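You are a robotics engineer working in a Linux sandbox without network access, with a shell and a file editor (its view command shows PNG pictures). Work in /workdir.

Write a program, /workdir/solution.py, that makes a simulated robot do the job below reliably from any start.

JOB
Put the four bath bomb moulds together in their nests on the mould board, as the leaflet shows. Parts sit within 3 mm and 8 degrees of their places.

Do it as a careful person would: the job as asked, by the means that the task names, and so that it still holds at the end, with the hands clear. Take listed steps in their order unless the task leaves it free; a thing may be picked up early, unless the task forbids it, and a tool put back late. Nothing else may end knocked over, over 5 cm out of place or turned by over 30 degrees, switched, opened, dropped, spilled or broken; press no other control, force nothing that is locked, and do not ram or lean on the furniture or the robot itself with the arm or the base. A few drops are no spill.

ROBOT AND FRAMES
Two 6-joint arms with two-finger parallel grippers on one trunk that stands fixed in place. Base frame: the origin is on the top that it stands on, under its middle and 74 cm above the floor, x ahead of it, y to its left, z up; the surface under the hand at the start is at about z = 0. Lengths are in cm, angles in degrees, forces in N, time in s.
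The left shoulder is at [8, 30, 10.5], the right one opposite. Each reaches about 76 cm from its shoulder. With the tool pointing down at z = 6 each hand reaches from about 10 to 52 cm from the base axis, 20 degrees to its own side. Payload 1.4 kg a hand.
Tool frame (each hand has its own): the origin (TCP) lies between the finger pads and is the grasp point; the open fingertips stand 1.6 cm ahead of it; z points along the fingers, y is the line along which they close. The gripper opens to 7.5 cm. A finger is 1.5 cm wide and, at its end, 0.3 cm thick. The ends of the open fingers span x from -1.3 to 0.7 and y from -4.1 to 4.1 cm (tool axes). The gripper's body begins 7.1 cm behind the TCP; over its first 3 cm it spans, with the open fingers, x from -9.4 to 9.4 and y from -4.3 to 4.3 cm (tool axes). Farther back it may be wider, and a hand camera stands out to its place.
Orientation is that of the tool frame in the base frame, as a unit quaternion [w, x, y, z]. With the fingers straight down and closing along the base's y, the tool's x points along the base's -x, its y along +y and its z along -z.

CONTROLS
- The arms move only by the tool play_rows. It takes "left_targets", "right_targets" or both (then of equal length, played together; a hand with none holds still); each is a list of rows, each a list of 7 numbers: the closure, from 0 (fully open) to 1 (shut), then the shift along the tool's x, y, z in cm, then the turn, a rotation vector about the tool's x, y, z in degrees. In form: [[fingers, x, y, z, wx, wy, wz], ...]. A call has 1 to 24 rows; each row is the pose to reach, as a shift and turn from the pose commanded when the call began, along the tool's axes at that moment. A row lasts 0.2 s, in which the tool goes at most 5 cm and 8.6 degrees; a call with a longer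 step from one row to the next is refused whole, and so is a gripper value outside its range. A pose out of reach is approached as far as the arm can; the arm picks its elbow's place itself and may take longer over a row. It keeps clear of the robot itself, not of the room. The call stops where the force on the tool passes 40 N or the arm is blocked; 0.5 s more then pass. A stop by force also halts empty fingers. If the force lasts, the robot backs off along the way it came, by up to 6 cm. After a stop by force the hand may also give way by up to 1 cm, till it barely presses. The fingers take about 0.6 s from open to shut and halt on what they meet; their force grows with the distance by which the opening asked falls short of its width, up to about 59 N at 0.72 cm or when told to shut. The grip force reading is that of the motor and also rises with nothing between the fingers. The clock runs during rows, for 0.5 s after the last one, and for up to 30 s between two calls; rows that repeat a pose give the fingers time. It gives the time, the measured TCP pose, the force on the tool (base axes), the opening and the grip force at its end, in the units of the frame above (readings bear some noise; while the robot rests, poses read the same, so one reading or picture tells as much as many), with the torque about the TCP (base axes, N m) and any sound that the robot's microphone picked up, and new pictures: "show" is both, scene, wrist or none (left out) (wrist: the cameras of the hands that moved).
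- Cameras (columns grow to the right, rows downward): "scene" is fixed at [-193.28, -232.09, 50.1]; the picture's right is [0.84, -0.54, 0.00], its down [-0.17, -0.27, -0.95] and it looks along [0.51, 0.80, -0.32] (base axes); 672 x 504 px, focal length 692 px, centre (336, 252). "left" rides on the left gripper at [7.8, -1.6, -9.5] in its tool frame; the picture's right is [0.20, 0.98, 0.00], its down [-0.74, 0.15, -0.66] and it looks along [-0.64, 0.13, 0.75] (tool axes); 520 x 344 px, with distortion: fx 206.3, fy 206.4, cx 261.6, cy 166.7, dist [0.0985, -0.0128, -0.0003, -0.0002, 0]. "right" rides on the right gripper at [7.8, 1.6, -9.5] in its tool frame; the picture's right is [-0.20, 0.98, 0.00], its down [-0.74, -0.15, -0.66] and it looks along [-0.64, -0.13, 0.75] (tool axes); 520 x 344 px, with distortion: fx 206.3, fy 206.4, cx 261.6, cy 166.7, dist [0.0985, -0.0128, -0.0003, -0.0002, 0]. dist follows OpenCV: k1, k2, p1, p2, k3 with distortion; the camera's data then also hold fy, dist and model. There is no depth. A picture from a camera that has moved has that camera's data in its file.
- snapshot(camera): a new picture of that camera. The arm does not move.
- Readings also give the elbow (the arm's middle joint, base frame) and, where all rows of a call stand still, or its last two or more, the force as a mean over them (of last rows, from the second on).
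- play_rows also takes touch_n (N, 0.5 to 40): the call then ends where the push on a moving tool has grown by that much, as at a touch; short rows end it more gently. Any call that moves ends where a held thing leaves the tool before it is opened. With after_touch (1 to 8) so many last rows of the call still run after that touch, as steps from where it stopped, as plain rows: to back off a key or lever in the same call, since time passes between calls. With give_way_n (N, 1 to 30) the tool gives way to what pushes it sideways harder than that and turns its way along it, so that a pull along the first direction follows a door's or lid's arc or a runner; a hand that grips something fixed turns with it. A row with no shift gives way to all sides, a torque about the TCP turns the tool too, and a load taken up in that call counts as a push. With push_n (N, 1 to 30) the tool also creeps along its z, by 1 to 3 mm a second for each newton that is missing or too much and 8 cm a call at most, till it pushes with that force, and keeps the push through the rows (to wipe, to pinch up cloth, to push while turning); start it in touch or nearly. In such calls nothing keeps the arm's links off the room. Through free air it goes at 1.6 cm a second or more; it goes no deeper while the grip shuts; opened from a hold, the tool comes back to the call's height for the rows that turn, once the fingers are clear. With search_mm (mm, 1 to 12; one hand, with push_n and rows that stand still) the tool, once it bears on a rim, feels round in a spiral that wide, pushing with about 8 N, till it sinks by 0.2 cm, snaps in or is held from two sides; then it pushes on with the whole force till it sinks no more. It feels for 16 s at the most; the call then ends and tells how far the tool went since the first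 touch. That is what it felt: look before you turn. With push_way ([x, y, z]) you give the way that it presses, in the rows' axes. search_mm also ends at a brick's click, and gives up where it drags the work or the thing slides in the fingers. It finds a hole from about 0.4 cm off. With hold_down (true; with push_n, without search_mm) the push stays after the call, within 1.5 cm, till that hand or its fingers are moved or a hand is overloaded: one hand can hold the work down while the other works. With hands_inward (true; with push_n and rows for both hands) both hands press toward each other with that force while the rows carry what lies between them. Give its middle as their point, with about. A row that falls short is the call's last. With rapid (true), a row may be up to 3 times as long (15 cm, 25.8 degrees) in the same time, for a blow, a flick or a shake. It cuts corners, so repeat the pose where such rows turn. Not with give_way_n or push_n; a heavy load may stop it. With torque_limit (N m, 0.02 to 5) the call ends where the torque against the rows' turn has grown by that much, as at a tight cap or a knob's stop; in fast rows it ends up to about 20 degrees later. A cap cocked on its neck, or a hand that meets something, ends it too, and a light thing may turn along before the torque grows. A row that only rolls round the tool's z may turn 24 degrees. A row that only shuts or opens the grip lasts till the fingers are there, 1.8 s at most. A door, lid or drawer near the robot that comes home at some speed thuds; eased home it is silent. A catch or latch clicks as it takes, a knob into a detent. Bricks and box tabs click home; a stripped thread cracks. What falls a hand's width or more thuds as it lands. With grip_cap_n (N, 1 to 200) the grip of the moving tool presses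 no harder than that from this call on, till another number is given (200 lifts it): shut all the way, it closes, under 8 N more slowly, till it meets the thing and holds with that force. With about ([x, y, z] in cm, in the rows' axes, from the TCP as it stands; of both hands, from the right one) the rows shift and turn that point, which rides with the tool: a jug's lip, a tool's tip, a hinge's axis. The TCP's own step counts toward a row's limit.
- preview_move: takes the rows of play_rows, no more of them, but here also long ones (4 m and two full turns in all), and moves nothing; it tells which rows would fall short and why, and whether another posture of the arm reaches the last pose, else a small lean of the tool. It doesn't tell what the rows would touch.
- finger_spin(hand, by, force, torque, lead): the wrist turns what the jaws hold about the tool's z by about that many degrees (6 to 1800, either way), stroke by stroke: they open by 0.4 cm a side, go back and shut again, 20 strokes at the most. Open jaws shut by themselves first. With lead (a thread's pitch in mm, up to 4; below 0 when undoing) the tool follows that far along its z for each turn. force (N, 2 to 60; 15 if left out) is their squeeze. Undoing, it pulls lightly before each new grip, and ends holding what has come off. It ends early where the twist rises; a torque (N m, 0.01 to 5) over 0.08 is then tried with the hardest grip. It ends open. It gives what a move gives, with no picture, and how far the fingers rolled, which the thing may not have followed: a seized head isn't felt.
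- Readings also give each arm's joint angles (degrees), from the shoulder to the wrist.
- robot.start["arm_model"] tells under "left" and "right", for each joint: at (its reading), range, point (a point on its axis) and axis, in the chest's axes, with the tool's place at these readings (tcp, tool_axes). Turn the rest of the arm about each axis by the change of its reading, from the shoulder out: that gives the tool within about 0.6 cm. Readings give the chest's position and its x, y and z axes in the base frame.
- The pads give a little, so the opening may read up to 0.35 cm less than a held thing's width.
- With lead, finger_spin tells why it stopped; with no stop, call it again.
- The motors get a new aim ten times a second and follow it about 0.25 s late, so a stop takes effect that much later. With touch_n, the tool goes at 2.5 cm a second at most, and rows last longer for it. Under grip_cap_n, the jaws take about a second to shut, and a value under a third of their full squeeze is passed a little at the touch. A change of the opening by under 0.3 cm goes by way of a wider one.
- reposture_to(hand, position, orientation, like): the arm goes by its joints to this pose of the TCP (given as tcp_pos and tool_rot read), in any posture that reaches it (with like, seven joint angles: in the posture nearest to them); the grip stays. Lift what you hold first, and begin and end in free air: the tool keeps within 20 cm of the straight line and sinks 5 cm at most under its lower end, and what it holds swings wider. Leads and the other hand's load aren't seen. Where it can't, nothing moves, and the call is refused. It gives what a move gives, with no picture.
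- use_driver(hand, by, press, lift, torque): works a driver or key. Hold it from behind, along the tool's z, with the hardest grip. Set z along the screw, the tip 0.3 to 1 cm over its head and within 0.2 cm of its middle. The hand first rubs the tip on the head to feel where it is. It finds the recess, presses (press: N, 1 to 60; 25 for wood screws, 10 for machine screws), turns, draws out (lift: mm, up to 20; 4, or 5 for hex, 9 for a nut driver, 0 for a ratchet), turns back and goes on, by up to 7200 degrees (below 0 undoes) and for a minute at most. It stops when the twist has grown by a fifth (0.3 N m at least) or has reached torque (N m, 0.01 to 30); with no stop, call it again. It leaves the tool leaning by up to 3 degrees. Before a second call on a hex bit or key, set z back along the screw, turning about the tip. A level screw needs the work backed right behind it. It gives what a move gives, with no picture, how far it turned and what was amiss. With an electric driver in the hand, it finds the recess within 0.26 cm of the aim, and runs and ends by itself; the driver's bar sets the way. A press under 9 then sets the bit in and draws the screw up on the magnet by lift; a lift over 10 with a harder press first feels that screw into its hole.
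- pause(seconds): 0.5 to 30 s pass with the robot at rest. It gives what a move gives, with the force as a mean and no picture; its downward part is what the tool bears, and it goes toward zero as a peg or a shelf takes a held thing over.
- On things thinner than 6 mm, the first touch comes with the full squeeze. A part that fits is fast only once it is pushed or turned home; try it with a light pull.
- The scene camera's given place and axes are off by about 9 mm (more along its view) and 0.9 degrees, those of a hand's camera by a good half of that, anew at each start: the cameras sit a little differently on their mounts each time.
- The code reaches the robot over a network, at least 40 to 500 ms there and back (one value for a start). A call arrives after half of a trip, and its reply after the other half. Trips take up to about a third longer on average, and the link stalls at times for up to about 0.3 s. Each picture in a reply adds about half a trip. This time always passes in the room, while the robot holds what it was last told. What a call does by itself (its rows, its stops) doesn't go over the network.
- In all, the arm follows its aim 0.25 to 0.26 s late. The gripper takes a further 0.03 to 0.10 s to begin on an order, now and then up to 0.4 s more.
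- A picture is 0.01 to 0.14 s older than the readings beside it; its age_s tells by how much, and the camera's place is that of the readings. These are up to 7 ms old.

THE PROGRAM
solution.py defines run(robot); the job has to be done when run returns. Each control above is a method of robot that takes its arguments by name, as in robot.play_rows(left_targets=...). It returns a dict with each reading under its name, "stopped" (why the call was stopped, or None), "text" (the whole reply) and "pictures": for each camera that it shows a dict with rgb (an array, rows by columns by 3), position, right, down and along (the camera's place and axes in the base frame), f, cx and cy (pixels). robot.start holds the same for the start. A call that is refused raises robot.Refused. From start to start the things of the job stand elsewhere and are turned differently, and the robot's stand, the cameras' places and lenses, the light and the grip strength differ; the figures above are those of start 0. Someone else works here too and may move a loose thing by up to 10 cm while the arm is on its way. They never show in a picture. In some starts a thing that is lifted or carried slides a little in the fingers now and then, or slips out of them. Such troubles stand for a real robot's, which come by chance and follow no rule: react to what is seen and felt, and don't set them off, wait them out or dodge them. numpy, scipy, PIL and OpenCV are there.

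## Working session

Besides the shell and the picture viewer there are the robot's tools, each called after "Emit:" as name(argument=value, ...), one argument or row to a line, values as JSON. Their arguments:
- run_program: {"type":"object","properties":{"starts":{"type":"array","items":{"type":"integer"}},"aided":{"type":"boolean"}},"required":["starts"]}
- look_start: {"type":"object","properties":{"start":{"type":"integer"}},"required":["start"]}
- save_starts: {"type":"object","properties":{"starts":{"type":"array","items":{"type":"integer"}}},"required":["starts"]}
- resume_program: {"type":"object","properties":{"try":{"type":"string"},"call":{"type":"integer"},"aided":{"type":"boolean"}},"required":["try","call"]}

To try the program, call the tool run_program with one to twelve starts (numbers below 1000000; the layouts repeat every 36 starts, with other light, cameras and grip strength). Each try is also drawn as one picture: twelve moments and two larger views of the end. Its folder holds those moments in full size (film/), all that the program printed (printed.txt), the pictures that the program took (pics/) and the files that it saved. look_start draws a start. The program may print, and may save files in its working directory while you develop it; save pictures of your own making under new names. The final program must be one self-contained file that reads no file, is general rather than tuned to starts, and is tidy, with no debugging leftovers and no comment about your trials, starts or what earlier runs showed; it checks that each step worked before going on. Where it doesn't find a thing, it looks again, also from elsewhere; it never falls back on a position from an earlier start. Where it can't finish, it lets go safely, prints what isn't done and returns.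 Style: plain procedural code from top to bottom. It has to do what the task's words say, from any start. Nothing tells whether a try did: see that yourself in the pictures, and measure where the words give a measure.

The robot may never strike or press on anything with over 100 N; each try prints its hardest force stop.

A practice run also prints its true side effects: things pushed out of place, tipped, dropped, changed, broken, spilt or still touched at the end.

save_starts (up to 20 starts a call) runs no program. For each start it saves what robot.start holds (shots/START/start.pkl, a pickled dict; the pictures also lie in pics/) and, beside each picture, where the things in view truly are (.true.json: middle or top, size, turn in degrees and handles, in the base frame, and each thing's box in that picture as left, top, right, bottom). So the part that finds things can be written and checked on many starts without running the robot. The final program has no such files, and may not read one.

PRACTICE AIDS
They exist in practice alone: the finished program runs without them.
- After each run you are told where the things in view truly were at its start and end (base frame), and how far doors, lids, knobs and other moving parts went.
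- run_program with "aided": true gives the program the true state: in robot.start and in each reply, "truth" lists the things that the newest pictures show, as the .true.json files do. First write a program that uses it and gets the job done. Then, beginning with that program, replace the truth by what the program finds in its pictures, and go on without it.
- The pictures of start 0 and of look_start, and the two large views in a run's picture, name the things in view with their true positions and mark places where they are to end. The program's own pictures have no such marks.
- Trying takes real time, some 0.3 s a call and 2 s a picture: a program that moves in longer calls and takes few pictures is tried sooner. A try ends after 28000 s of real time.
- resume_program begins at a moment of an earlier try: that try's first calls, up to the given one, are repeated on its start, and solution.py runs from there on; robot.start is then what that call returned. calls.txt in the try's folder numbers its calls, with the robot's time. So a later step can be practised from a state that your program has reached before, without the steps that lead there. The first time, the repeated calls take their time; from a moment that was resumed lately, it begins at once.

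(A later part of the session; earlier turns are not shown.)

```bash
cd /workdir && sed -n 1,300p src/d_job.py
```

```text
# ---------------------------------------------------------------- planning grasps

def grip_lines(name):
    """The lines along which a part can be gripped: angle, middle between the pads, width and cost."""
    family, kind = name.split()
    outline = SHAPES[name].prisms[2 if kind == "plunger" else 0][0]
    if kind == "plunger" or family == "round":
        return [(rad(angle), outline.mean(0), np.ptp(outline[:, 0]), 0) for angle in range(0, 180, 15)]
    lines = []
    for angle, cost in {"heart": [(41, 0), (-41, 0), (0, 0.4), (90, 1), (17, 1.2), (-17, 1.2), (67, 1.6), (-67, 1.6)],
                        "hexagon": [(30 * k, 1.6 * (k % 2 == 0)) for k in range(6)],
                        "star": [(72 * k, 0) for k in range(5)]}[family]:
        axes = turn(2, rad(angle))[:2, :2]
        across, along = (outline @ axes).T
        ends = [along[across > across.max() - 0.04], along[across < across.min() + 0.04]]
        centre = axes @ [(across.max() + across.min()) / 2, (max(map(min, ends)) + min(map(max, ends))) / 2]
        lines.append((rad(angle), centre, np.ptp(across), cost))
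    return lines


def grasp_table(rows, depth):
    """Tool poses in a part's frame, each with the part's width there, an opening and a cost."""
    poses, widths, spares, costs = map(np.array, zip(*rows))
    return Record(poses=poses, widths=widths, openings=np.minimum(widths + spares, FULL_OPENING), costs=costs,
                  depth=depth)


def top_grasps(name):
    """Grasps from above. For tight places some have a narrow opening, or the hand banked to one side."""
    kind, rows = kind_of(name), []
    depth, spare, bank = {"base": (0.8, 2.2, 8), "plunger": (1.15, 3.6, 12)}.get(kind, (2.2, 2.2, 12))
    styles = [(spare, 0, 0), (1.1, 0, 0.7), (1.5, rad(bank), 2), (1.5, -rad(bank), 2)]
    for (angle, centre, width, cost), side, lean, (spare, bank, extra) in product(
            grip_lines(name), rad([90, -90]), rad(LEANS), styles):
        G = flat(0, 0, 0, angle + side) @ pose(turn(0, bank)) @ hand_pose((0, 0, 0), 0, lean)
        pad, tips = apply(G, [(-0.15, 0, 1.6 - depth / 2)])[0], apply(G, FINGER_POINTS[:2] * (1, 0, 1))
        G[:3, 3] = (*(centre - pad[:2]), HEIGHT[kind] - depth - tips[:, 2].min())
        rows.append((G, width, spare, cost + extra + ((lean - rad(14)) / rad(28)) ** 2))
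    return grasp_table(rows, depth)


def side_grasps(name):
    """Grasps at the waist, or at a plunger's knob, for a part that has fallen over."""
    plunger, rows = kind_of(name) == "plunger", []
    height = 4.6 if plunger else HEIGHT[kind_of(name)] / 2
    for (angle, centre, width, cost), side, lean, (spare, extra) in product(
            grip_lines(name), rad([90, -90]), rad(SIDE_LEANS), ((2.2, 0), (1.2, 0.7))):
        if lean > rad(-80) or not plunger:
            G = hand_pose((*centre, height), angle + side, lean) @ pose(t=(0.1, 0, -0.5 - 0.2 * plunger))
            rows.append((G, width, spare, cost / 2 + extra))
    return grasp_table(rows, 3.7)


GRASPS = {name: top_grasps(name) for name in ORDER}
SIDE_GRASPS = {name: side_grasps(name) for name in ORDER}


def backed_off(T, rise):
    """Tool poses drawn back, between straight up and along the fingers, until they are higher by rise."""
    way = np.array([0, 0, 0.6]) - T[..., :3, 2]
    return pose(t=way * rise / way[..., 2:]) @ T


def beside(S, name):
    """The things that the fingers come close to when they grip a part."""
    return ["board"] + kin_of(name) if S.things[name].on == "board" else [name]


def pick_costs(S, arm, name, grasps):
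    """For each grasp: how awkward it is to get there with open fingers. Those that failed count as worse."""
    T, skip = where(S, name) @ grasps.poses, beside(S, name)
    costs = (grasps.costs + pose_costs(S, arm, T, grasps.openings, skip) + (T[:, 2, 1] / 0.25) ** 2 * (name in S.astray)
             + 0.5 * pose_costs(S, arm, backed_off(T, grasps.depth + 2.5), grasps.openings, skip))
    for failed_name, hand, G in S.failed:
        if (failed_name, hand) == (name, arm.hand):
            costs += 2 * (abs(grasps.poses - G).max((1, 2)) < 0.2)
    return np.where(T[:, 2, 2] < -0.55, costs, np.inf)


def turns_of(name):
    return flat(0, 0, 0, np.arange(SYMMETRY[family_of(name)]) * period_of(name))


def seat_costs(S, arm, name, grasps):
    """For each grasp and each of the part's like turns: how awkward it is to seat it."""
    seat, entry = seat_of(name)
    T = where(S, "board") @ seat @ turns_of(name) @ grasps[:, None]
    opening = GRASPS[name].widths.max() + 1.2
    skip = ["board"] + kin_of(name)
    return (pose_costs(S, arm, T, opening, skip) + pose_costs(S, arm, raised(T, entry + 1.5), opening, skip)) * 0.7


def plain_cells(S, view, xs, ys):
    """Which cells of the table a picture shows to be bare, and which it shows at all."""
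    grey = cv2.GaussianBlur(view.image.mean(2), (0, 0), 1.0)
    slope = np.hypot(*np.gradient(np.log(grey + 20)))
    busy = ((slope > 0.022) | (length(view.chroma) > 0.05)).astype(np.uint8)
    busy, shown = from_above(S, view, cv2.dilate(busy, np.ones((5, 5))), xs, ys, 0.0)
    return shown & (busy == 0), shown


def free_spots(S, name):
    """Bare places on the table, well away from everything else, to set a part down."""
    xs, ys = np.arange(10, 46, 0.5), np.arange(-40, 40, 0.5) + S.leaflet[1, 3]
    disc = cv2.getStructuringElement(cv2.MORPH_ELLIPSE, (15, 15))
    bare = np.any([cv2.erode(plain_cells(S, view, xs, ys)[0].astype(np.uint8), disc, borderValue=0)
                   for view in S.views], 0)
    spots = vector(*np.meshgrid(xs, ys), 0.0)[::3, ::3][bare[::3, ::3]]
    posts = [post for other, thing in S.things.items() if other not in ("board", name) and thing.on not in HANDS
             for post in posts_of(S, other)] + [(0, 0, 8, 9)] + [(*arm.base[:2], 10, 9) for arm in S.arms.values()]
    gaps = [post_gaps(spots, posts + S.shunned), hull_gaps(spots, apply(S.leaflet, box_corners((0, -21, -9), (20, 21, 9)))),
            hull_gaps(spots, apply(where(S, "board"), box_corners((-9, -9, -9), (9, 9, 9)))) + 1]
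    chosen = []
    for spot in spots[np.argsort(-np.min(gaps, 0))][:np.sum(np.min(gaps, 0) > 5)]:
        if all(length(spot - other) > 4 for other in chosen):
            chosen.append(spot)
    return np.reshape(chosen, (-1, 3))


def rest_costs(S, name, rests):
    """For poses of a part on the table: how awkward it is to bring it from there to its seat."""
    grasps, best = GRASPS[name], np.full(rests.shape[:-2], np.inf)
    for arm in S.arms.values():
        costs = grasps.costs + seat_costs(S, arm, name, grasps.poses).min(1)
        for k in np.argsort(costs)[:24]:
            if costs[k] < np.inf:
                T = rests @ grasps.poses[k]
                best = np.minimum(best, costs[k] + 1.5 * pose_costs(S, arm, T, grasps.openings[k], [name]))
    return best


def rests_for(S, name):
    """Upright poses on bare places, and how awkward it is to go on from each."""
    spots = free_spots(S, name)
    rests = flat(spots[:, :1], spots[:, 1:2], 0, rad(np.arange(0, 360, 30))).reshape(-1, 4, 4)
    return rests, np.minimum(rest_costs(S, name, rests), 20)


def tipped(name, G, tilt):
    """The pose of a part that is held at G, tipped about the line between the pads, just above the table."""
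    line = np.arctan2(G[1, 1], G[0, 1])
    T = pose(turn(2, line) @ turn(0, tilt) @ turn(2, -line)) @ inv(middle_of(name))
    return raised(T, 0.1 - apply(T, SHAPES[name].points)[:, 2].min())


def righting_costs(S, name, rests):
    """For poses of a part that lies alike in all of them: how awkward it is to grip it so as to stand it up."""
    grasps, best = SIDE_GRASPS[name], np.full(len(rests), 20.0)
    T = rests[0] @ grasps.poses
    fitting = (abs(T[:, 2, 1]) < 0.1) & (T[:, 2, 2] < -0.7) & (grasps.poses[:, 2, 2] < -0.3)
    for arm, k in product(S.arms.values(), np.flatnonzero(fitting)[::2]):
        best = np.minimum(best, pose_costs(S, arm, rests @ grasps.poses[k], grasps.openings[k], [name]))
    return best


def plan_release(S, arm, name, G, width, rests, onward, thorough):
    """The best way to set down a part held at G: upright, tipped so little that it rights itself, or lying."""
    best = Record(cost=np.inf)
    for (tilt, cost), sign, flip in product(RELEASE_TILTS, (1, -1), flips_of(name)):
        T = rests @ tipped(name, inv(flip) @ G, sign * rad(tilt)) @ inv(flip)
        if len(T) and cost + onward.min() < best.cost and (T[0] @ G)[2, 2] < -0.5 and (tilt or sign > 0):
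            costs = cost + 1.5 * pose_costs(S, arm, T @ G, min(width + 2.2, FULL_OPENING), [name])
            costs += onward if tilt < 45 else righting_costs(S, name, T) if thorough else onward.min()
            k = costs.argmin()
            if costs[k] < best.cost:
                best = Record(cost=costs[k], T=T[k], upright=tilt < 45, rest=rests[k] if tilt < 45 else T[k])
    return best


def plan_moves(S, name):
    """Arms and grasps that bring a part to its seat or else to a better place, the best first."""
    fallen = tilt_of(where(S, name)) > rad(40)
    grasps, plans = (SIDE_GRASPS if fallen else GRASPS)[name], []
    picks = {hand: pick_costs(S, arm, name, grasps) for hand, arm in S.arms.items()}

    def plan(cost, hand, k, direct):
        return Record(cost=cost, arm=S.arms[hand], G=grasps.poses[k], width=grasps.widths[k],
                      opening=grasps.openings[k], depth=grasps.depth, direct=direct)

    for hand in () if fallen else HANDS:
        costs = picks[hand] + seat_costs(S, S.arms[hand], name, grasps.poses).min(1)
        plans += [plan(costs[k], hand, k, True) for k in np.argsort(costs)[:20]]
    plans.sort(key=lambda plan: plan.cost)
    while plans and plans[0].cost <= 3:
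        yield plans.pop(0)
    rests, onward = rests_for(S, name)
    for hand, arm in S.arms.items():
        for k in np.argsort(picks[hand])[:30 if fallen else 20]:
            if picks[hand][k] < np.inf:
                release = plan_release(S, arm, name, grasps.poses[k], grasps.widths[k], rests, onward, False)
                plans.append(plan(picks[hand][k] + release.cost + 2, hand, k, False))
    yield from sorted((plan for plan in plans if plan.cost < np.inf), key=lambda plan: plan.cost)


# ---------------------------------------------------------------- picking

def on_board(S):
    return ["board"] + [name for name, thing in S.things.items() if thing.on == "board"]


def move_thing(S, name, on, spread):
    """Note that a part, where it is now, has passed to a hand, the board or the table."""
    under = tool_now(S, S.arms[on]) if on in HANDS else where(S, "board") if on == "board" else np.eye(4)
    set_thing(S, name, on, inv(under) @ where(S, name), spread)


def approach(S, name):
    """Take a hand over a part by the best plan that there is a way for, with less room to spare if need be."""
    for S.slack in (0, 0.3, 0.6):
        for plan in plan_moves(S, name):
            T = where(S, name) @ plan.G
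            with suppress(NoWay):
                travel(S, plan.arm, backed_off(T, plan.depth + 2.5), plan.opening, [T])
                return plan
    raise Trouble("no grasp brings the %s to its nest" % name)


def see_part(S, arm, name):
    """Look whether a part that is not held is still there, or near by, and what stands around it."""
    view = look(S, arm)
    S.views.append(view)
    if S.things[name].on == "board":
        seen = name in observe(S, view, on_board(S))
    else:
        spread = (0.8, 0.8, 5, 8) if name in S.astray else (0.8, 0.25, 0.1, 8)
        seen = (name in find_parts(S, view, [name])
                or locate(S, view, name, [("table", where(S, name), spread)], (16, 12, 8, 5, 3, 3, 2, 2), 0.65))
        find_parts(S, view, [other for other in ORDER if other != name], 0.85)
    if not seen:
        raise Lost(name)


def pick(S, name):
    """Go over a part, check by sight that all is as planned, grip it and lift it."""
    for _ in range(4):
        plan, planned = approach(S, name), where(S, name)
        arm = plan.arm
        S.failed.append((name, arm.hand, plan.G))
        see_part(S, arm, name)
        change = twist(inv(planned) @ where(S, name))
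        room = clearance(S, arm, inverse(arm, where(S, name) @ plan.G), arm.opening, beside(S, name))[0]
        if length(change[:3]) < 1.5 and length(change[3:]) < rad(12) and room > -0.25:
            break
        S.failed.pop()
    else:
        raise Trouble("the %s does not keep its place" % name)
    creep(S, arm, backed_off(where(S, name) @ plan.G, plan.depth + 0.6), 0.2, 2)
    if name not in observe(S, look(S, arm), [name]):
        raise Lost(name)
    creep(S, arm, where(S, name) @ plan.G, 0.1, 3)
    set_opening(S, arm, 0)
    stand(S, arm)
    if not -0.7 - 0.3 * (name in S.astray) < arm.opening - plan.width < 0.4:
        set_opening(S, arm, plan.opening)
        raise Lost(name)
    lift = max(seat_of(name)[1] + 1.2 - off_seat(S, name)[2, 3], 1.5) if S.things[name].on == "board" else 2.0
    move_thing(S, name, arm.hand, (0.25, 0.15, 2, 5 + 7 * (name in S.astray)))
    arm.held, arm.attempts = name, 0 if plan.direct else 3
    creep(S, arm, raised(tool_now(S, arm), lift), 0.3, 1)
    see_load(S, arm, look(S, arm))
    S.failed.pop()


def check_grip(arm):
    if arm.opening < 1:
        raise Trouble("the %s has left the fingers" % arm.held)


def see_load(S, arm, view):
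    """Measure how the part sits in the fingers."""
    name = arm.held
    check_grip(arm)
    T = own_pose(S, name)
    guesses = [(arm.hand, T, (0.3, 0.3, 4, 6))]
    guesses += [(arm.hand, pose(turn(1, rad(swing)), (0, 0, slide)) @ T, (0.4, 0.4, 6, 6))
                for slide, swing in ((0.6, 0), (0, 14), (0, -14), (0.6, 14), (0.6, -14), (0, 28), (0, -28))]
    if not (locate(S, view, name, guesses[:1], (12, 8, 5, 3, 3, 2, 2), 0.7)
            or locate(S, view, name, guesses, (16, 12, 8, 5, 3, 3, 2, 2), 0.55)):
        raise Trouble("the %s does not show in the fingers" % name)


# ---------------------------------------------------------------- placing

def carry(S, arm, T, tolerance, tries, free=True):
    """Creep until the held part is at T."""
    creep(S, arm, T, tolerance, tries, own_pose(S, arm.held), free)
    check_grip(arm)


def see_work(S, arm):
    """One picture of the held part and the board, which shows how they stand to each other."""
    view, name = look(S, arm), arm.held
    check_grip(arm)
    loosen(S, name, (0.015, 0.015, 0.15, 0.15))
    loosen(S, "board", (0.01, 0, 0, 0.03))
    seen = observe(S, view, on_board(S) + [name])
    if name not in seen:
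        see_load(S, arm, view)
```

```bash
cd /workdir && sed -n 300,560p src/d_job.py; cat src/z_dev.py
```

```text
        see_load(S, arm, view)
    if not set(seen) - {name}:
        if not (find_board(S, view) and observe(S, view, on_board(S) + [name])):
            raise Lost("board")


def off_seat(S, name):
    """A part's pose as seen from its seat."""
    return inv(where(S, "board") @ seat_of(name)[0]) @ where(S, name)


def turned_by(name, T):
    """How far a part at T is turned from the nearest of the turns in which it looks alike."""
    return wrap(yaw_of(T), period_of(name)) * (family_of(name) != "round")


def goal_of(S, name, height, toward_holder=1.0):
    """A part's pose at a height over its seat, drawn a share of the way to where its holder stands."""
    now, holder = off_seat(S, name), holder_of(name)
    T = off_seat(S, holder) if holder else np.eye(4)
    yaw = yaw_of(now) - turned_by(name, now) + toward_holder * turned_by(name, T)
    return where(S, "board") @ seat_of(name)[0] @ flat(*(toward_holder * T[:2, 3]), height, yaw)


def miss_of(S, name, goal):
    """How far a part's bottom outline is off to the side of a goal."""
    T = inv(goal) @ where(S, name)
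    return length(T[:2, 3]) + 2 * abs(turned_by(name, T))


def hover(S, arm, name):
    """Bring the held part over its seat, wherever the board turns out to be."""
    seat, entry = seat_of(name)
    for _ in range(4):
        costs = seat_costs(S, arm, name, inv(own_pose(S, name))[None])[0]
        if costs.min() == np.inf:
            raise Trouble("this grasp does not reach the nest of the %s" % name)
        T = where(S, "board") @ seat @ turns_of(name)[costs.argmin()] @ inv(own_pose(S, name))
        over, board = raised(T, entry + np.arange(4, 1, -0.5)), where(S, "board")
        travel(S, arm, over[np.argmax(pose_costs(S, arm, over, arm.opening, kin_of(name)) < np.inf)], None, [T])
        see_work(S, arm)
        change = twist(inv(board) @ where(S, "board"))
        if length(change[:3]) < 1.5 and length(change[3:]) < rad(8):
            return
    raise Trouble("the board does not keep its place")


def lower_past(S, arm, name, edge, toward_holder):
    """Line the held part up just over an edge and lower it past. Where it catches, try a little to one side."""
    for shift in ((0, 0), (0, 0), (0.14, 0), (-0.14, 0), (0, 0.14), (0, -0.14)):
        aside = pose(t=tool_now(S, arm)[:3, :2] @ shift * (1, 1, 0))
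        for _ in range(3):
            carry(S, arm, aside @ goal_of(S, name, edge + 0.3, toward_holder), 0.07, 3)
            see_work(S, arm)
            if miss_of(S, name, aside @ goal_of(S, name, edge, toward_holder)) < 0.11:
                break
        carry(S, arm, aside @ goal_of(S, name, edge - 0.55, toward_holder), 0, 1, False)
        if off_seat(S, name)[2, 3] > edge - 0.25:
            carry(S, arm, aside @ goal_of(S, name, max(edge - 0.9, -0.3), toward_holder), 0, 1, False)
        if off_seat(S, name)[2, 3] < edge - 0.25:
            return
    raise Trouble("the %s does not go in" % name)


def let_go(S, arm, spare, rise):
    """Open the fingers and draw them out over the part."""
    arm.held = None
    set_opening(S, arm, arm.opening + spare)
    stand(S, arm)
    creep(S, arm, backed_off(tool_now(S, arm), rise), 0.5, 1)


def insert(S, arm, name):
    """Bring the held part over its seat, line it up by sight, lower it and let go."""
    entry, holder = seat_of(name)[1], holder_of(name)
    hover(S, arm, name)
    carry(S, arm, goal_of(S, name, entry + 1.2), 0.2, 1)
    see_work(S, arm)
    lower_past(S, arm, name, entry, 1)
    if holder:
        loosen(S, holder, (0.06, 0, 0, 1))
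    if kind_of(name) == "sleeve":
        lower_past(S, arm, name, RIM_TOP - BOARD_TOP, 0.2)
    if kind_of(name) == "plunger":
        for height in np.linspace(entry - 0.5, 0.05, 4)[1:]:
            carry(S, arm, goal_of(S, name, height), 0, 1, False)
            if off_seat(S, name)[2, 3] > height + 0.6:
                break
    see_work(S, arm)
    if off_seat(S, name)[2, 3] > 0.45 or tilt_of(off_seat(S, name)) > rad(5):
        raise Trouble("the %s does not go down" % name)
    move_thing(S, name, "board", (0.12, 0.15, 1.5, 3))
    let_go(S, arm, 1.3, GRASPS[name].depth + 2.5)


def is_seated(S, name):
    """A part that is level and all the way down is held in its place by the nest or the part around it."""
    T = off_seat(S, name)
    return (length(T[:2, 3]) < 0.55 and abs(T[2, 3]) < (0.36 if kind_of(name) == "plunger" else 0.27)
            and abs(turned_by(name, T)) < rad(14 if kind_of(name) == "base" else 7) and tilt_of(T) < rad(4))


def note_seated(S, name):
    """A seated part stands level at the height of its seat."""
    T = off_seat(S, name)
    set_thing(S, name, "board", seat_of(name)[0] @ flat(*T[:2, 3], 0, yaw_of(T)), (0.08, 0.01, 0.1, 1.5))
    S.done.append(name)
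    S.astray.discard(name)


def put_away(S, arm):
    """Set the held part down on a place that is seen to be bare, from which it can be picked afresh."""
    name = arm.held
    plan = plan_release(S, arm, name, inv(own_pose(S, name)), arm.opening, *rests_for(S, name), True)
    if plan.cost == np.inf:
        S.slack = min(S.slack + 0.3, 0.6)
        raise Trouble("there is no place to put the %s down" % name)
    T, spot = plan.T @ inv(own_pose(S, name)), (plan.rest @ middle_of(name))[:2, 3]
    S.shunned.append((*spot, 0, 9))
    over = raised(T, np.arange(7, 2, -1.0))
    travel(S, arm, over[np.argmax(pose_costs(S, arm, over, arm.opening) < np.inf)], None, [T])
    view = look(S, arm)
    check_grip(arm)
    with suppress(Trouble):
        see_load(S, arm, view)
    view.free &= cv2.dilate(silhouette(arm.lens, name, in_camera(S, view, name)).astype(np.uint8),
                            np.ones((17, 17))) == 0
    bare, shown = plain_cells(S, view, *(spot[:, None] + np.arange(-2.5, 2.6, 0.5)))
    if (shown & ~bare).sum() > 25 and arm.attempts < 7:
        raise Trouble("the place for the %s is taken" % name)
    carry(S, arm, raised(plan.T, 1.2), 0.2, 2)
    carry(S, arm, plan.T, 0.1, 2, False)
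    S.shunned.pop()
    set_thing(S, name, "table", plan.rest, (1, 0.1, 0.1 if plan.upright else 5, 8))
    (S.astray.discard if plan.upright else S.astray.add)(name)
    let_go(S, arm, 2.2, 5)


# ---------------------------------------------------------------- the job

def advance(S, name):
    """Bring a part from wherever it is to its seat, or to a place from which that can be done."""
    if "board" in S.lost:
        search_board(S)
    if name not in S.things or S.things[name].on not in HANDS:
        S.slack = 0
        if name in S.lost or name not in S.things:
            search_part(S, name)
        if S.things[name].on == "board" and is_seated(S, name):
            return note_seated(S, name)
        pick(S, name)
    arm = S.arms[S.things[name].on]
    arm.attempts += 1
    if arm.attempts > 3:
        return put_away(S, arm)
    insert(S, arm, name)
    see_part(S, arm, name)
    if is_seated(S, name):
        note_seated(S, name)


def recover(S, trouble):
    """Note what has got lost, and draw a hand that is among the things up into the open."""
    if isinstance(trouble, Lost):
        S.lost.add(trouble.args[0])
    for arm in S.arms.values():
        if arm.held:
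            stand(S, arm)
        if arm.held and arm.opening < 1:
            S.lost.add(arm.held)
            S.astray.add(arm.held)
            set_thing(S, arm.held, "table", flat(*where(S, arm.held)[:2, 3], 0), (5, 0, 0, 0))
            arm.held = None
        T = tool_now(S, arm)
        if arm.held and length(off_seat(S, arm.held)[:2, 3]) < 2:
            rise = seat_of(arm.held)[1] + 1.5 - off_seat(S, arm.held)[2, 3]
        else:
            rise = min(9 - T[2, 3], 3)
        if rise > 0:
            creep(S, arm, raised(T, rise) if arm.held else backed_off(T, rise), 0.5, 1)


def put_in_place(S, name):
    """Keep at a part until it is seated. Tells whether it is."""
    patience = 14
    while patience > 0 and name not in S.done:
        patience -= 1
        try:
            advance(S, name)
        except Trouble as trouble:
            print("%s: %s" % (name, "lost sight of the %s" % trouble if isinstance(trouble, Lost) else trouble))
            patience -= 5 * isinstance(trouble, Missing)
            with suppress(Trouble):
                recover(S, trouble)
    return name in S.done


def find_all(S):
    """Look round for the board, the leaflet and the parts."""
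    survey(S)
    study_board(S)
    for view in S.views:
        find_parts(S, view, ORDER, 0.85)
    if not all(name in S.things for name in ORDER):
        search_parts(S)
    find_leaflet(S, S.views)


def check_board(S):
    """Look over the board again, and strike off the parts that do not show in their seats."""
    unseen = {name for name in S.done if kind_of(name) != "base"}

    def found(view):
        for name in unseen:
            loosen(S, name, (0.05, 0.15, 1, 1))
        seen = observe(S, view, on_board(S)) or find_board(S, view) and observe(S, view, on_board(S))
        unseen.difference_update(name for name in seen or () if name in unseen and is_seated(S, name))
        return not unseen

    spots = apply(where(S, "board"), [(*at, 4) for at in NEST.values()])
    search(S, spots, np.ones(len(spots)), found, 6)
    S.done = [name for name in S.done if name not in unseen]
    S.lost |= unseen


def wind_up(S):
    """Set down what is still held and take the hands well away."""
    for arm, S.slack in product(S.arms.values(), (0, 0.3, 0.6)):
        with suppress(Trouble):
            if arm.held:
                arm.attempts += 3
                put_away(S, arm)
            park(S, arm)


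def run(robot):
    S = new_world(robot)
    try:
        find_all(S)
        for _ in range(2):
            if len(S.done) < len(ORDER) and all(put_in_place(S, name) for name in ORDER):
                check_board(S)
            else:
                break
        wind_up(S)
    except Trouble as trouble:
        print(trouble)
    left = [name for name in ORDER if name not in S.done]
    print("Not in place: %s." % ", ".join(left) if left else "All four moulds are put together.")


# ================================================================ development hooks
import pickle, time, sys, traceback
np.set_printoptions(precision=2, suppress=True, linewidth=200)
DEV = Record(log=None, calls=[], truth={}, S=None, t0=time.time(), n=0, fits=[], fresh=set(), shots={}, open=None, last=None)


def say(*a):
    print('[%d]' % len(DEV.calls), *a, file=DEV.log, flush=True)


class Proxy:
    def __init__(self, robot):
        self.r, self.start, self.Refused = robot, robot.start, robot.Refused
        self.note(robot.start)

    def note(self, reply):
        if reply.get('pictures'):
            DEV.fresh = set()
        for t in reply.get('truth') or []:
            o = DEV.truth.get(t['name'])
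            if o and DEV.S and 'hose' not in t['name'] and (length(np.subtract(o['centre'], t['centre'])) > .5 or abs(o.get('tilt', 0) - t.get('tilt', 0)) > 8) and t['name'].replace(' mould', '') not in [a.held for a in DEV.S.arms.values()] + [DEV.last]:
                say('MOVED', t['name'], o['centre'], o.get('yaw'), '->', t['centre'], t.get('yaw'), t.get('tilt'))
            DEV.truth[t['name']] = t
            DEV.fresh.add(t['name'])

    def __getattr__(self, name):
        def call(**k):
            if DEV.open is not None:
                DEV.shots[DEV.open]['after'], DEV.open = snap(DEV.S), None
            try:
                reply = getattr(self.r, name)(**k)
            except self.Refused as e:
                DEV.calls.append((name, k, str(e)))
                say('REFUSED', name, e)
                raise
            keep = dict(reply)
            keep['pictures'] = {c: dict(p, rgb=cv2.imencode('.png', p['rgb'])[1]) for c, p in (reply.get('pictures') or {}).items()}
            keep['aim'] = {h: a.aim for h, a in DEV.S.arms.items()}
            DEV.calls.append((name, k, keep))
            self.note(reply)
            if name == 'preview_move':
                return reply
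            if reply.get('stopped'):
                say('STOPPED', reply['stopped'])
            for line in reply['text'].split('\n'):
                if 'sound' in line or 'heard' in line or 'short' in line:
                    say('TEXT', line[:200])
            return reply
        return call


def true_pose(name):
    key = 'mould board' if name == 'board' else name.replace(' ', ' mould ')
    t = DEV.truth.get(key)
    if not t or key not in DEV.fresh:
        return None
    T = flat(*t['centre'][:2], t['foot_top_z'][0], rad(t['yaw']))
    return T @ flat(0, -.08 if 'sleeve' in name else -.15, 0) if 'star' in name else T


def compare(S, name):
    W = true_pose(name)
    if W is None or name not in S.things:
        return ''
    E = where(S, name)
    if S.things[name].on != 'table' and true_pose('board') is not None:
        W, E = inv(true_pose('board')) @ W, inv(where(S, 'board')) @ E
    return 'err %s' % np.r_[E[:3, 3] - W[:3, 3], np.degrees(wrap(yaw_of(E) - yaw_of(W), period_of(name))) * ('round' not in name)]


def hook(name, after=None, before=None):
    f = globals()[name]

    def g(*a, **k):
        if before:
            before(*a, **k)
        r = f(*a, **k)
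        if after:
            after(r, *a, **k)
        return r
    globals()[name] = g


def fits():
    r = DEV.fits[-3:]
    DEV.fits = []
    return ' | '.join(r)


def short(n):
    return n if n == 'board' else n[:3] + n.split()[1][0]


def rel(S, name):
    T = inv(where(S, 'board') @ seat_of(name)[0]) @ where(S, name)
    return 'rel %s' % np.r_[T[:3, 3], np.degrees([tilt_of(T), wrap(yaw_of(T), period_of(name))])]


def snap(S):
    return dict(things={n: dict(vars(t)) for n, t in S.things.items()}, state=S.state.copy(), cov=S.cov.copy(), done=list(S.done), leaflet=S.leaflet,
                arms={h: {k: v for k, v in vars(a).items() if k != 'lens'} for h, a in S.arms.items()})


def looked(view, S, arm):
    DEV.open = len(DEV.calls)
    DEV.shots[DEV.open] = dict(hand=arm.hand, before=snap(S), after=snap(S), truth={k: DEV.truth[k] for k in DEV.fresh}, by=sys._getframe(2).f_code.co_name)


hook('look', looked)
hook('new_world', lambda r, *a: setattr(DEV, 'S', r))
hook('fit_edges', lambda r, *a: DEV.fits.append('s%d ' % r.surprise + ' '.join('%s %d/%d' % (short(n), v[0], 100 * v[1]) for n, v in r.fits.items() if v[0] >= 25)))
hook('find_board', lambda r, S, v: say('find_board', v.arm.hand, r, compare(S, 'board'), fits()))
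hook('find_leaflet', lambda r, S, v: say('leaflet', r, r and (S.leaflet[:2, 3], round(np.degrees(yaw_of(S.leaflet)), 1))))
hook('find_parts', lambda r, S, v, w, *a: say('find_parts', [(short(n), where(S, n)[:3, 3], compare(S, n)) for n in r] if len(w) == 1 else [short(n) for n in r], fits() if len(w) == 1 else fits()[:0]))
hook('observe', lambda r, S, v, names, *a: say('  obs', '' if r else 'NONE', compare(S, names[-1]), rel(S, names[-1]) if len(names) > 1 else '', ' | '.join(dict.fromkeys(fits().split(' | ')))))
hook('see_load', lambda r, S, arm, v: say('  load', arm.held, 'w %.2f' % arm.opening, fits()))
hook('approach', lambda r, S, name: say('PLAN', name, r.arm.hand, 'cost %.2f' % r.cost, 'slack', S.slack, 'polar', to_polar(r.arm, where(S, name) @ r.G)[:6] * [57.3, 1, 1, 57.3, 57.3, 57.3], 'theta %.0f' % np.degrees(np.arccos(-r.G[2, 2])), 'direct', r.direct))
hook('plan_release', lambda r, S, arm, name, G, w, rests, onward, thorough: thorough and say('RELEASE', r.cost, r.cost < 99 and (r.T[:3, 3], round(np.degrees(tilt_of(r.T))), to_polar(arm, r.T @ G)[:6] * [57.3, 1, 1, 57.3, 57.3, 57.3])))
hook('find_stray', lambda r, S, v, name, spot: r and say('  stray', r.at, 'reach %.0f area %.0f whole %.2f' % (r.reach, r.area, r.whole)))
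hook('find_stance', lambda r, S, blobs, name: say('STANCE', r, r and (S.things[name].on, (where(S, name) @ middle_of(name))[:3, 3], where(S, name)[:3, 2], round(np.degrees(tilt_of(where(S, name))))), fits(), 'truth', {k: v for k, v in DEV.truth.get(name.replace(' ', ' mould '), {}).items() if k in ('centre', 'tilt', 'yaw')}))
hook('find_in_seat', lambda r, S, v, name: r and say('IN SEAT', name, fits()))
hook('is_seated', lambda r, S, name: say('SEATED' if r else 'NOT SEATED', name, rel(S, name)))
hook('recover', before=lambda S, t: say('TROUBLE', repr(t), traceback.format_exc().count('File'), [l.split(' in ')[-1] for l in traceback.format_exc().split('\n') if 'File' in l and not l.endswith(' g')]))
hook('carry', lambda r, S, arm, T, tol, tries, free=True: say('    carry', 'h %.2f' % off_seat(S, arm.held)[2, 3], 'miss', where(S, arm.held)[:3, 3] - T[:3, 3], 'F', DEV.calls[-1][2].get(arm.hand + '_contact_force'), '' if free else 'push'))
hook('kept_from', lambda r, S, arm, q: r.any() and say('GUARD', np.flatnonzero(r), len(r)))
hook('let_go', before=lambda S, arm, *a: setattr(DEV, 'last', arm.held))
hook('search', before=lambda *a: say('SEARCH'))
DROPS = {}


def practice_drop(S, arm, name):
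    if name not in DEV.drops:
        return
    tilt, G = DEV.drops.pop(name), inv(own_pose(S, name))
    rests, onward = rests_for(S, name)
    T = np.vstack([raised(rests @ tipped(name, G, rad(t)), 5) @ G for t in (tilt, -tilt)])
    costs = pose_costs(S, arm, T, 7) + np.random.default_rng(len(DEV.calls)).uniform(0, 1.5, len(T)) + 99 * (T[:, 0, 3] < 20)
    travel(S, arm, T[costs.argmin()])
    say('PRACTICE DROP', name, where(S, name)[:3, 3])
    DEV.last = name
    set_opening(S, arm, arm.opening + 2)
    stand(S, arm)
    creep(S, arm, raised(tool_now(S, arm), 3), .5, 1)
    set_opening(S, arm, 0)
    stand(S, arm)
    check_grip(arm)


hook('hover', before=practice_drop)
_run = run


def run(robot):
    DEV.log, DEV.drops = open('log.txt', 'w'), dict(DROPS)
    DEV.calls, DEV.t0, DEV.shots, DEV.open, DEV.truth = [], time.time(), {}, None, {}
    try:
        _run(Proxy(robot))
    except Exception:
        say(traceback.format_exc())
        print(traceback.format_exc()[-400:])
    S = DEV.S
    print('\n'.join(l[:150] for l in open('log.txt').read().split('\n') if 'MOVED' in l or 'STOPPED' in l)[:900])
    print('done', len(S.done), 'calls', len(DEV.calls), 'real', round(time.time() - DEV.t0), 'cpu', round(time.process_time()))
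    for h, arm in S.arms.items():
        say(h, np.degrees(S.state[arm.slot][:9]), S.state[arm.slot][9:12], np.degrees(S.state[arm.slot][12:15]))
    pickle.dump(dict(start=robot.start, calls=DEV.calls, shots=DEV.shots), open('calls.pkl', 'wb'))
```

```bash
cd /workdir && sed -n 1,340p src/b_see.py
```

```text
# ---------------------------------------------------------------- what is known

def new_world(robot):
    """The arms, and a filter with room for each arm's errors and each thing's pose."""
    S = Record(robot=robot, arms={}, things={}, slots={}, views=[], leaflet=None, done=[],
               failed=[], shunned=[], lost=set(), astray=set(), slack=0.0)
    for k, name in enumerate(SHAPES):
        S.slots[name] = slice(42 + 6 * k, 48 + 6 * k)
    S.state = np.zeros(42 + 6 * len(SHAPES))
    S.cov = np.diag(np.r_[ARM_SPREAD, ARM_SPREAD, np.zeros(6 * len(SHAPES))] ** 2)
    for k, hand in enumerate(HANDS):
        picture = robot.start["pictures"][hand]
        base = np.add(robot.start["arm_model"][hand]["point"][0], robot.start["chest position"])
        base[2] = robot.start["chest position"][2]
        lens = Record(focal=np.array([picture["f"], picture["fy"]]), dist=np.array(picture["dist"], float),
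                      centre=np.array([picture["cx"], picture["cy"]]), size=picture["rgb"].shape[1::-1])
        lens.rays = pixel_rays(lens)
        arm = Record(hand=hand, base=base, slot=slice(21 * k, 21 * k + 21), lens=lens, held=None,
                     closure=0.0, sag=np.zeros(6), in_step=False)
        take_readings(arm, robot.start)
        axes = np.array([picture["right"], picture["down"], picture["along"]]).T
        arm.mount = inv(forward(arm, arm.q)) @ pose(Rotation.from_matrix(axes).as_matrix(), picture["position"])
        arm.aim = arm.seen_at = arm.q
        S.arms[hand] = arm
    return S


def take_readings(arm, reply):
    w, x, y, z = reply[arm.hand + "_tool_rot"]
    arm.q = inverse(arm, pose(Rotation.from_quat([x, y, z, w]).as_matrix(), reply[arm.hand + "_tcp_pos"]))
    arm.opening = reply[arm.hand + "_grip_width"]


def set_thing(S, name, on, T, spread):
    """Note a thing at T in the frame of what it is on: the table, the board or a hand."""
    slot = S.slots[name]
    S.things[name] = Record(on=on, T=T)
    S.state[slot], S.cov[slot], S.cov[:, slot] = 0, 0, 0
    loosen(S, name, spread)


def loosen(S, name, spread):
    """Add doubt to a thing's pose: across, up, in tilt and in yaw (cm and degrees)."""
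    across, up, tilt, yaw = spread
    yaw *= family_of(name) != "round"
    S.cov[S.slots[name], S.slots[name]] += np.diag(np.r_[across, across, up, rad([tilt, tilt, yaw])] ** 2)


def own_pose(S, name, state=None):
    return S.things[name].T @ nudge((S.state if state is None else state)[S.slots[name]])


def where(S, name, state=None):
    """A thing's pose in the base frame."""
    on, state = S.things[name].on, S.state if state is None else state
    if on in HANDS:
        under = true_tool(S.arms[on], S.arms[on].q, state[S.arms[on].slot])
    else:
        under = own_pose(S, "board", state) if on == "board" else np.eye(4)
    return under @ own_pose(S, name, state)


def fade_wobble(S, arm, q):
    """The wobble that the last picture showed holds only near the posture it was taken in."""
    keep = np.exp(-length(q - arm.seen_at) / 0.5 - 0.02)
    slot = slice(arm.slot.stop - 6, arm.slot.stop)
    S.state[slot] *= keep
    S.cov[slot] *= keep
    S.cov[:, slot] *= keep
    S.cov[slot, slot] += np.diag(WOBBLE ** 2) * (1 - keep ** 2)
    arm.seen_at = q


def camera_pose(S, view, state=None):
    arm = view.arm
    return true_tool(arm, view.q, (S.state if state is None else state)[..., arm.slot]) @ arm.mount


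# ---------------------------------------------------------------- pictures

def pixels(lens, points):
    """Where points in the camera's frame show in its picture."""
    xy = points[..., :2] / np.maximum(points[..., 2:], 0.01)
    r2 = np.minimum((xy ** 2).sum(-1, keepdims=True), 3.5)
    return np.clip(lens.centre + lens.focal * xy * (1 + lens.dist[0] * r2 + lens.dist[1] * r2 ** 2), -3e3, 3e3)


def pixel_rays(lens):
    bent = (vector(*np.meshgrid(*map(np.arange, lens.size))) - lens.centre) / lens.focal
    xy = bent
    for _ in range(12):
        r2 = (xy ** 2).sum(-1, keepdims=True)
        xy = bent / (1 + lens.dist[0] * r2 + lens.dist[1] * r2 ** 2)
    return vector(xy[..., 0], xy[..., 1], 1.0).astype(np.float32)


def in_frame(lens, uv, border):
    return ((uv > border) & (uv < np.subtract(lens.size, border + 1))).all(-1)


def sample(image, uv):
    uv = np.asarray(uv, np.float32)
    return cv2.remap(image, uv[..., 0], uv[..., 1], cv2.INTER_LINEAR)


def mask_of(lens, test):
    """A picture's mask from a test on a coarse grid of its rays."""
    rays = lens.rays[1::3, 1::3]
    coarse = test(rays.reshape(-1, 3)).reshape(rays.shape[:2]).astype(np.uint8)
    return cv2.resize(coarse, lens.size, interpolation=cv2.INTER_NEAREST) > 0


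def gripper_mask(arm, opening):
    return mask_of(arm.lens, lambda rays: hidden_by_gripper(opening, arm.mount[:3, 3], apply(arm.mount, 50 * rays)))


def make_view(arm, picture):
    """A picture, white-balanced, with each pixel's colour as a point on the hue plane."""
    view = Record(arm=arm, q=arm.q, opening=arm.opening, rgb=picture["rgb"], free=~gripper_mask(arm, arm.opening))
    image = cv2.GaussianBlur(view.rgb.astype(np.float32), (0, 0), 0.6)
    shown = image[view.free][::7]
    bright = shown[shown.min(1) >= np.percentile(shown.min(1), 40)]
    view.image = image * np.float32(190 / np.maximum(np.median(bright, 0), 1))
    r, g, b = np.moveaxis((view.image + 8) / (view.image.sum(2, keepdims=True) + 24), 2, 0)
    view.chroma = vector((2 * r - g - b) / 6 ** 0.5, (g - b) / 2 ** 0.5).astype(np.float32)
    return view


def colour_mask(view, family, strength=0.055):
    hue, tolerance = rad(HUE[family])
    chroma = cv2.GaussianBlur(view.chroma, (0, 0), 0.7)
    near = abs(wrap(np.arctan2(chroma[..., 1], chroma[..., 0]) - hue)) < tolerance
    return near & (length(chroma) > strength) & (view.image.max(2) > 30)


def across_edges(image, uv, normal, reach):
    """The picture along short lines across edge points, in half pixels."""
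    steps = np.arange(-reach - 1, reach + 1.1, 0.5)
    return steps[1:-1], sample(image, uv[:, None] + normal[:, None] * steps[:, None])


def strongest(steps, strength, reach):
    """Offset and height of the best peak in each row, nearer ones preferred."""
    peaks = np.zeros_like(strength)
    middle = strength[:, 1:-1]
    peaks[:, 1:-1] = middle * ((middle >= strength[:, :-2]) & (middle > strength[:, 2:]))
    j = np.clip((peaks * np.exp(-(steps / reach) ** 2)).argmax(1), 1, len(steps) - 2)
    i = np.arange(len(j))
    a, b, c = strength[i, j - 1], strength[i, j], strength[i, j + 1]
    return steps[j] + 0.5 * np.clip(0.5 * (a - c) / np.minimum(a - 2 * b + c, -1e-6), -1, 1), peaks[i, j]


def edge_lines(lens, C, points, ways, outward):
    """Edge points in the picture, with normals that point off the thing."""
    uv = pixels(lens, apply(C, points))
    normal = (pixels(lens, apply(C, points + 0.01 * ways)) - uv)[:, ::-1] * [1, -1]
    normal /= length(normal)[:, None] + 1e-9
    off = pixels(lens, apply(C, points + 0.01 * outward)) - uv
    return uv, normal * np.where((normal * off).sum(1) < 0, -1, 1)[:, None]


def edge_errors(lens, C, points, found, normal):
    """Distances of edge points from the edges found, and their slopes for a nudge of the thing."""
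    moved = C @ nudge(np.vstack([np.zeros(6), 1e-4 * np.eye(6)]))
    errors = ((pixels(lens, apply(moved, points)) - found) * normal).sum(-1)
    return errors[0], (errors[1:] - errors[0]).T / 1e-4


def fit_mount(arm, views):
    """Find how the camera sits on the gripper from the outlines of the open fingers."""
    rows = [(np.add(a, s * np.subtract(b, a)), np.subtract(b, a), (0, side, 0)) for line, side in FINGER_EDGES
            for a, b in zip(line, line[1:]) for s in np.linspace(0.05, 0.95, 12)]
    points, ways, outward = np.array(rows).transpose(1, 0, 2)
    points, ways, outward = on_fingers(points, FULL_OPENING), on_fingers(ways, 0), on_fingers(outward, 0)
    image = np.mean([view.image.max(2) for view in views], 0)
    given = C = inv(arm.mount)
    prior = np.diag(np.r_[[0.5] * 3, [0.008] * 3] ** -2.0)
    for reach in (24, 24, 16, 16, 10, 10, 6, 6, 4, 4, 3, 3, 2, 2):
        uv, normal = edge_lines(arm.lens, C, points, ways, outward)
        steps, shade = across_edges(image, uv, normal, reach)
        offset, strength = strongest(steps, np.maximum(shade[:, 2:] - shade[:, :-2], 0), reach)
        for _ in range(2):
            error, J = edge_errors(arm.lens, C, points, uv + normal * offset[:, None], normal)
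            J = J @ adjoint(C)
            weight = np.clip((strength - 5) / 15, 0, 1) / (1 + (error / (0.3 * reach)) ** 2) / (0.5 * reach) ** 2
            pull = J.T @ (weight * error) + prior @ twist(C @ inv(given))
            C = nudge(-np.linalg.solve(J.T @ (J * weight[:, None]) + prior, pull)) @ C
    arm.mount = inv(C)


# ---------------------------------------------------------------- fitting known shapes

def in_camera(S, view, name, state=None):
    if S.things[name].on == view.arm.hand:
        return inv(view.arm.mount) @ own_pose(S, name, state)
    return inv(camera_pose(S, view, state)) @ where(S, name, state)


def visible_edges(S, view, name, state):
    """A thing's edge points in sight: their places, directions and outward ways, and which are on its outline."""
    shape, C, arm = SHAPES[name], in_camera(S, view, name, state), view.arm
    eye = inv(C)[:3, 3]
    a, b = (((eye - shape.points) * face).sum(1) > 0 for face in (shape.face, shape.other))
    seen = apply(C, shape.points)
    crease = a & b & (shape.ways[:, 2] == 0) & ~shape.thin
    k = np.flatnonzero(((a != b) | crease) & (seen[:, 2] > 1) & in_frame(arm.lens, pixels(arm.lens, seen), 6))
    outward = shape.face + shape.other
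    k = k[~hidden_by_walls(shape.walls, eye, shape.points[k] + 0.004 * outward[k])]
    k = k[~hidden_by_gripper(view.opening, arm.mount[:3, 3], apply(arm.mount, seen[k]))]
    for other in S.things:
        if other == name or (other == "board" and S.things[name].on != "board"):
            continue
        D = in_camera(S, view, other, state)
        middle = apply(D, [(0, 0, 2.5)])[0]
        if other == "board" or (length(np.cross(seen[k], middle)) < 4.5 * length(seen[k])).any():
            k = k[~hidden_by_walls(SHAPES[other].fat_walls, inv(D)[:3, 3], apply(inv(D), seen[k]))]
    beyond = eye + 3 * (shape.points[k] + 0.02 * outward[k] - eye)
    outline = (a[k] != b[k]) & ~hidden_by_walls(shape.walls, eye, beyond)
    if name == "board":
        if any(thing.on != "table" for thing in S.things.values()):
            outline &= ~shape.hollow[k] | (shape.other[k, 2] < 0)
        k, outline = k[outline], outline[outline]
    on_cap = (a[k] != b[k]) & (a[k] == (((eye - shape.points[k]) * outward[k]).sum(1) > 0))
    points = shape.points[k] - shape.bevel[k] * np.where(on_cap[:, None], shape.face[k], shape.other[k])
    return Record(points=points, ways=shape.ways[k], outward=outward[k], outline=outline,
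                  hollow=shape.hollow[k] & ~outline, blur=shape.bevel[k, 0] * ~outline)


def match_edges(view, name, C, edges, reach):
    """Look across a thing's edges for dark rims, for its colour's border or, close by, for any step."""
    uv, normal = edge_lines(view.arm.lens, C, edges.points, edges.ways, edges.outward)
    steps, shade = across_edges(view.image, uv, normal, reach)
    change = shade[:, 2:] - shade[:, :-2]
    if name == "board":
        strength = np.maximum(change.mean(2) - 6, 0)
    else:
        hue = rad(HUE[family_of(name)][0])
        colour = across_edges(view.chroma, uv, normal, reach + 1)[1] @ [np.cos(hue), np.sin(hue)]
        if reach > 3:
            strength = 500 * np.maximum(colour[:, 2:-4] - colour[:, 4:-2], 0) * edges.outline[:, None]
        else:
            border = np.clip((colour[:, :-6] - colour[:, 6:]) / (0.4 * abs(colour[:, :-6]) + 0.02), 0.3, 1)
            strength = length(change) / 1.7 * np.where(edges.outline[:, None], border, 1)
            strength *= ~edges.hollow[:, None] | (change.sum(2) < 0)
    offset, strength = strongest(steps, strength, reach)
    offset += edges.outline * (0.26 if name == "board" else 0.45)
    return uv + normal * offset[:, None], normal, np.clip((strength - 2.5) / 7, 0, 1)


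def state_slopes(S, view, name, state, camera_slopes):
    """How a thing's pose as the camera sees it changes with the filter's state."""
    slopes, on = np.zeros((6, len(state))), S.things[name].on
    slopes[:, S.slots[name]] = np.eye(6)
    if on == "board":
        slopes[:, S.slots["board"]] = adjoint(own_pose(S, name, state))
    if on != view.arm.hand:
        slopes[:, view.arm.slot] = -adjoint(in_camera(S, view, name, state)) @ camera_slopes
    return slopes


def fit_edges(S, view, names, reaches, start=None):
    """An iterated Kalman update on the things' edges. It changes nothing yet.

    Gives the new state and covariance, how surprising they are, and for each thing
    the number of edge points in sight and the share of them that fit.
    """
    lens, state = view.arm.lens, S.state if start is None else start
    varied = S.state + 1e-4 * np.eye(len(state))[view.arm.slot]
    camera_slopes = twist(inv(camera_pose(S, view)) @ camera_pose(S, view, varied)).T / 1e-4
    for step, reach in enumerate(reaches):
        if step in (0, len(reaches) - 3):
            edges = {name: visible_edges(S, view, name, state) for name in names}
            fits = {name: (0, 0.0) for name in names}
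        found = {name: match_edges(view, name, in_camera(S, view, name, state), edges[name], reach)
                 for name in names if len(edges[name].points) > 8}
        for _ in range(2):
            A, g = np.zeros_like(S.cov), np.zeros_like(state)
            for name, (spots, normal, sure) in found.items():
                points = edges[name].points
                C = in_camera(S, view, name, state)
                error, J = edge_errors(lens, C, points, spots, normal)
                weight = sure / (1 + (error / (0.25 * reach)) ** 2) / (0.3 * reach) ** 2
                weight *= min(1, 100 / (sure.sum() + 1))
                slopes = state_slopes(S, view, name, state, camera_slopes)
                A += slopes.T @ (J.T @ (J * weight[:, None])) @ slopes
                g -= slopes.T @ (J.T @ (weight * error))
                close = abs(error) < 0.6 + (5 + 70 * edges[name].blur) / length(C[:3, 3])
                fits[name] = (len(points), float(np.mean(close & (sure > 0.2))))
            spread = np.eye(len(state)) + A @ S.cov
            pull = np.linalg.solve(spread, g + A @ (state - S.state))
            state = S.state + S.cov @ pull
    cov = np.linalg.solve(spread.T, S.cov)
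    return Record(state=state, cov=(cov + cov.T) / 2, surprise=pull @ S.cov @ pull, fits=fits)


def fits_well(name, fit):
    count, share = fit.fits[name]
    return count >= 25 and share >= 0.55


def observe(S, view, names, reaches=(5, 3, 3, 2, 2)):
    """Update the filter with those of the things that show where they are expected. Gives their names."""
    fade_wobble(S, view.arm, view.q)
    names, loosened = [name for name in names if name in S.things], False
    while names:
        fit = fit_edges(S, view, names, reaches)
        poor = [name for name in names if not fits_well(name, fit)]
        if not loosened and (fit.surprise > 30 or any(fit.fits[name][0] >= 25 for name in poor)):
            loosened, before = True, S.cov.copy()
            for name in names:
                loosen(S, name, (0.2, 0.2, 3, 4) if S.things[name].on in HANDS else (0.2, 0, 0, 2))
        elif poor:
            names = [name for name in names if name not in poor]
        else:
            S.state, S.cov = fit.state, fit.cov
            return names
    if loosened:
        S.cov = before
    return []


# ---------------------------------------------------------------- finding things

def hidden_by_scenery(S, eye, points):
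    back = inv(S.leaflet)
    return np.any([hidden_by_hull(corners, apply(back, [eye])[0], apply(back, points))
                   for corners in leaflet_boxes()], 0)


def from_above(S, view, image, xs, ys, z):
    """A picture laid out on a level plane, with the mask of the cells that it shows."""
    points = apply(inv(camera_pose(S, view)), vector(*np.meshgrid(xs, ys), z))
    uv = pixels(view.arm.lens, points)
    shown = (sample(view.free.astype(np.uint8), uv) > 0) & (points[..., 2] > 1) & (length(points) < 55)
    return sample(image, uv), shown


def board_guesses(S, view):
```

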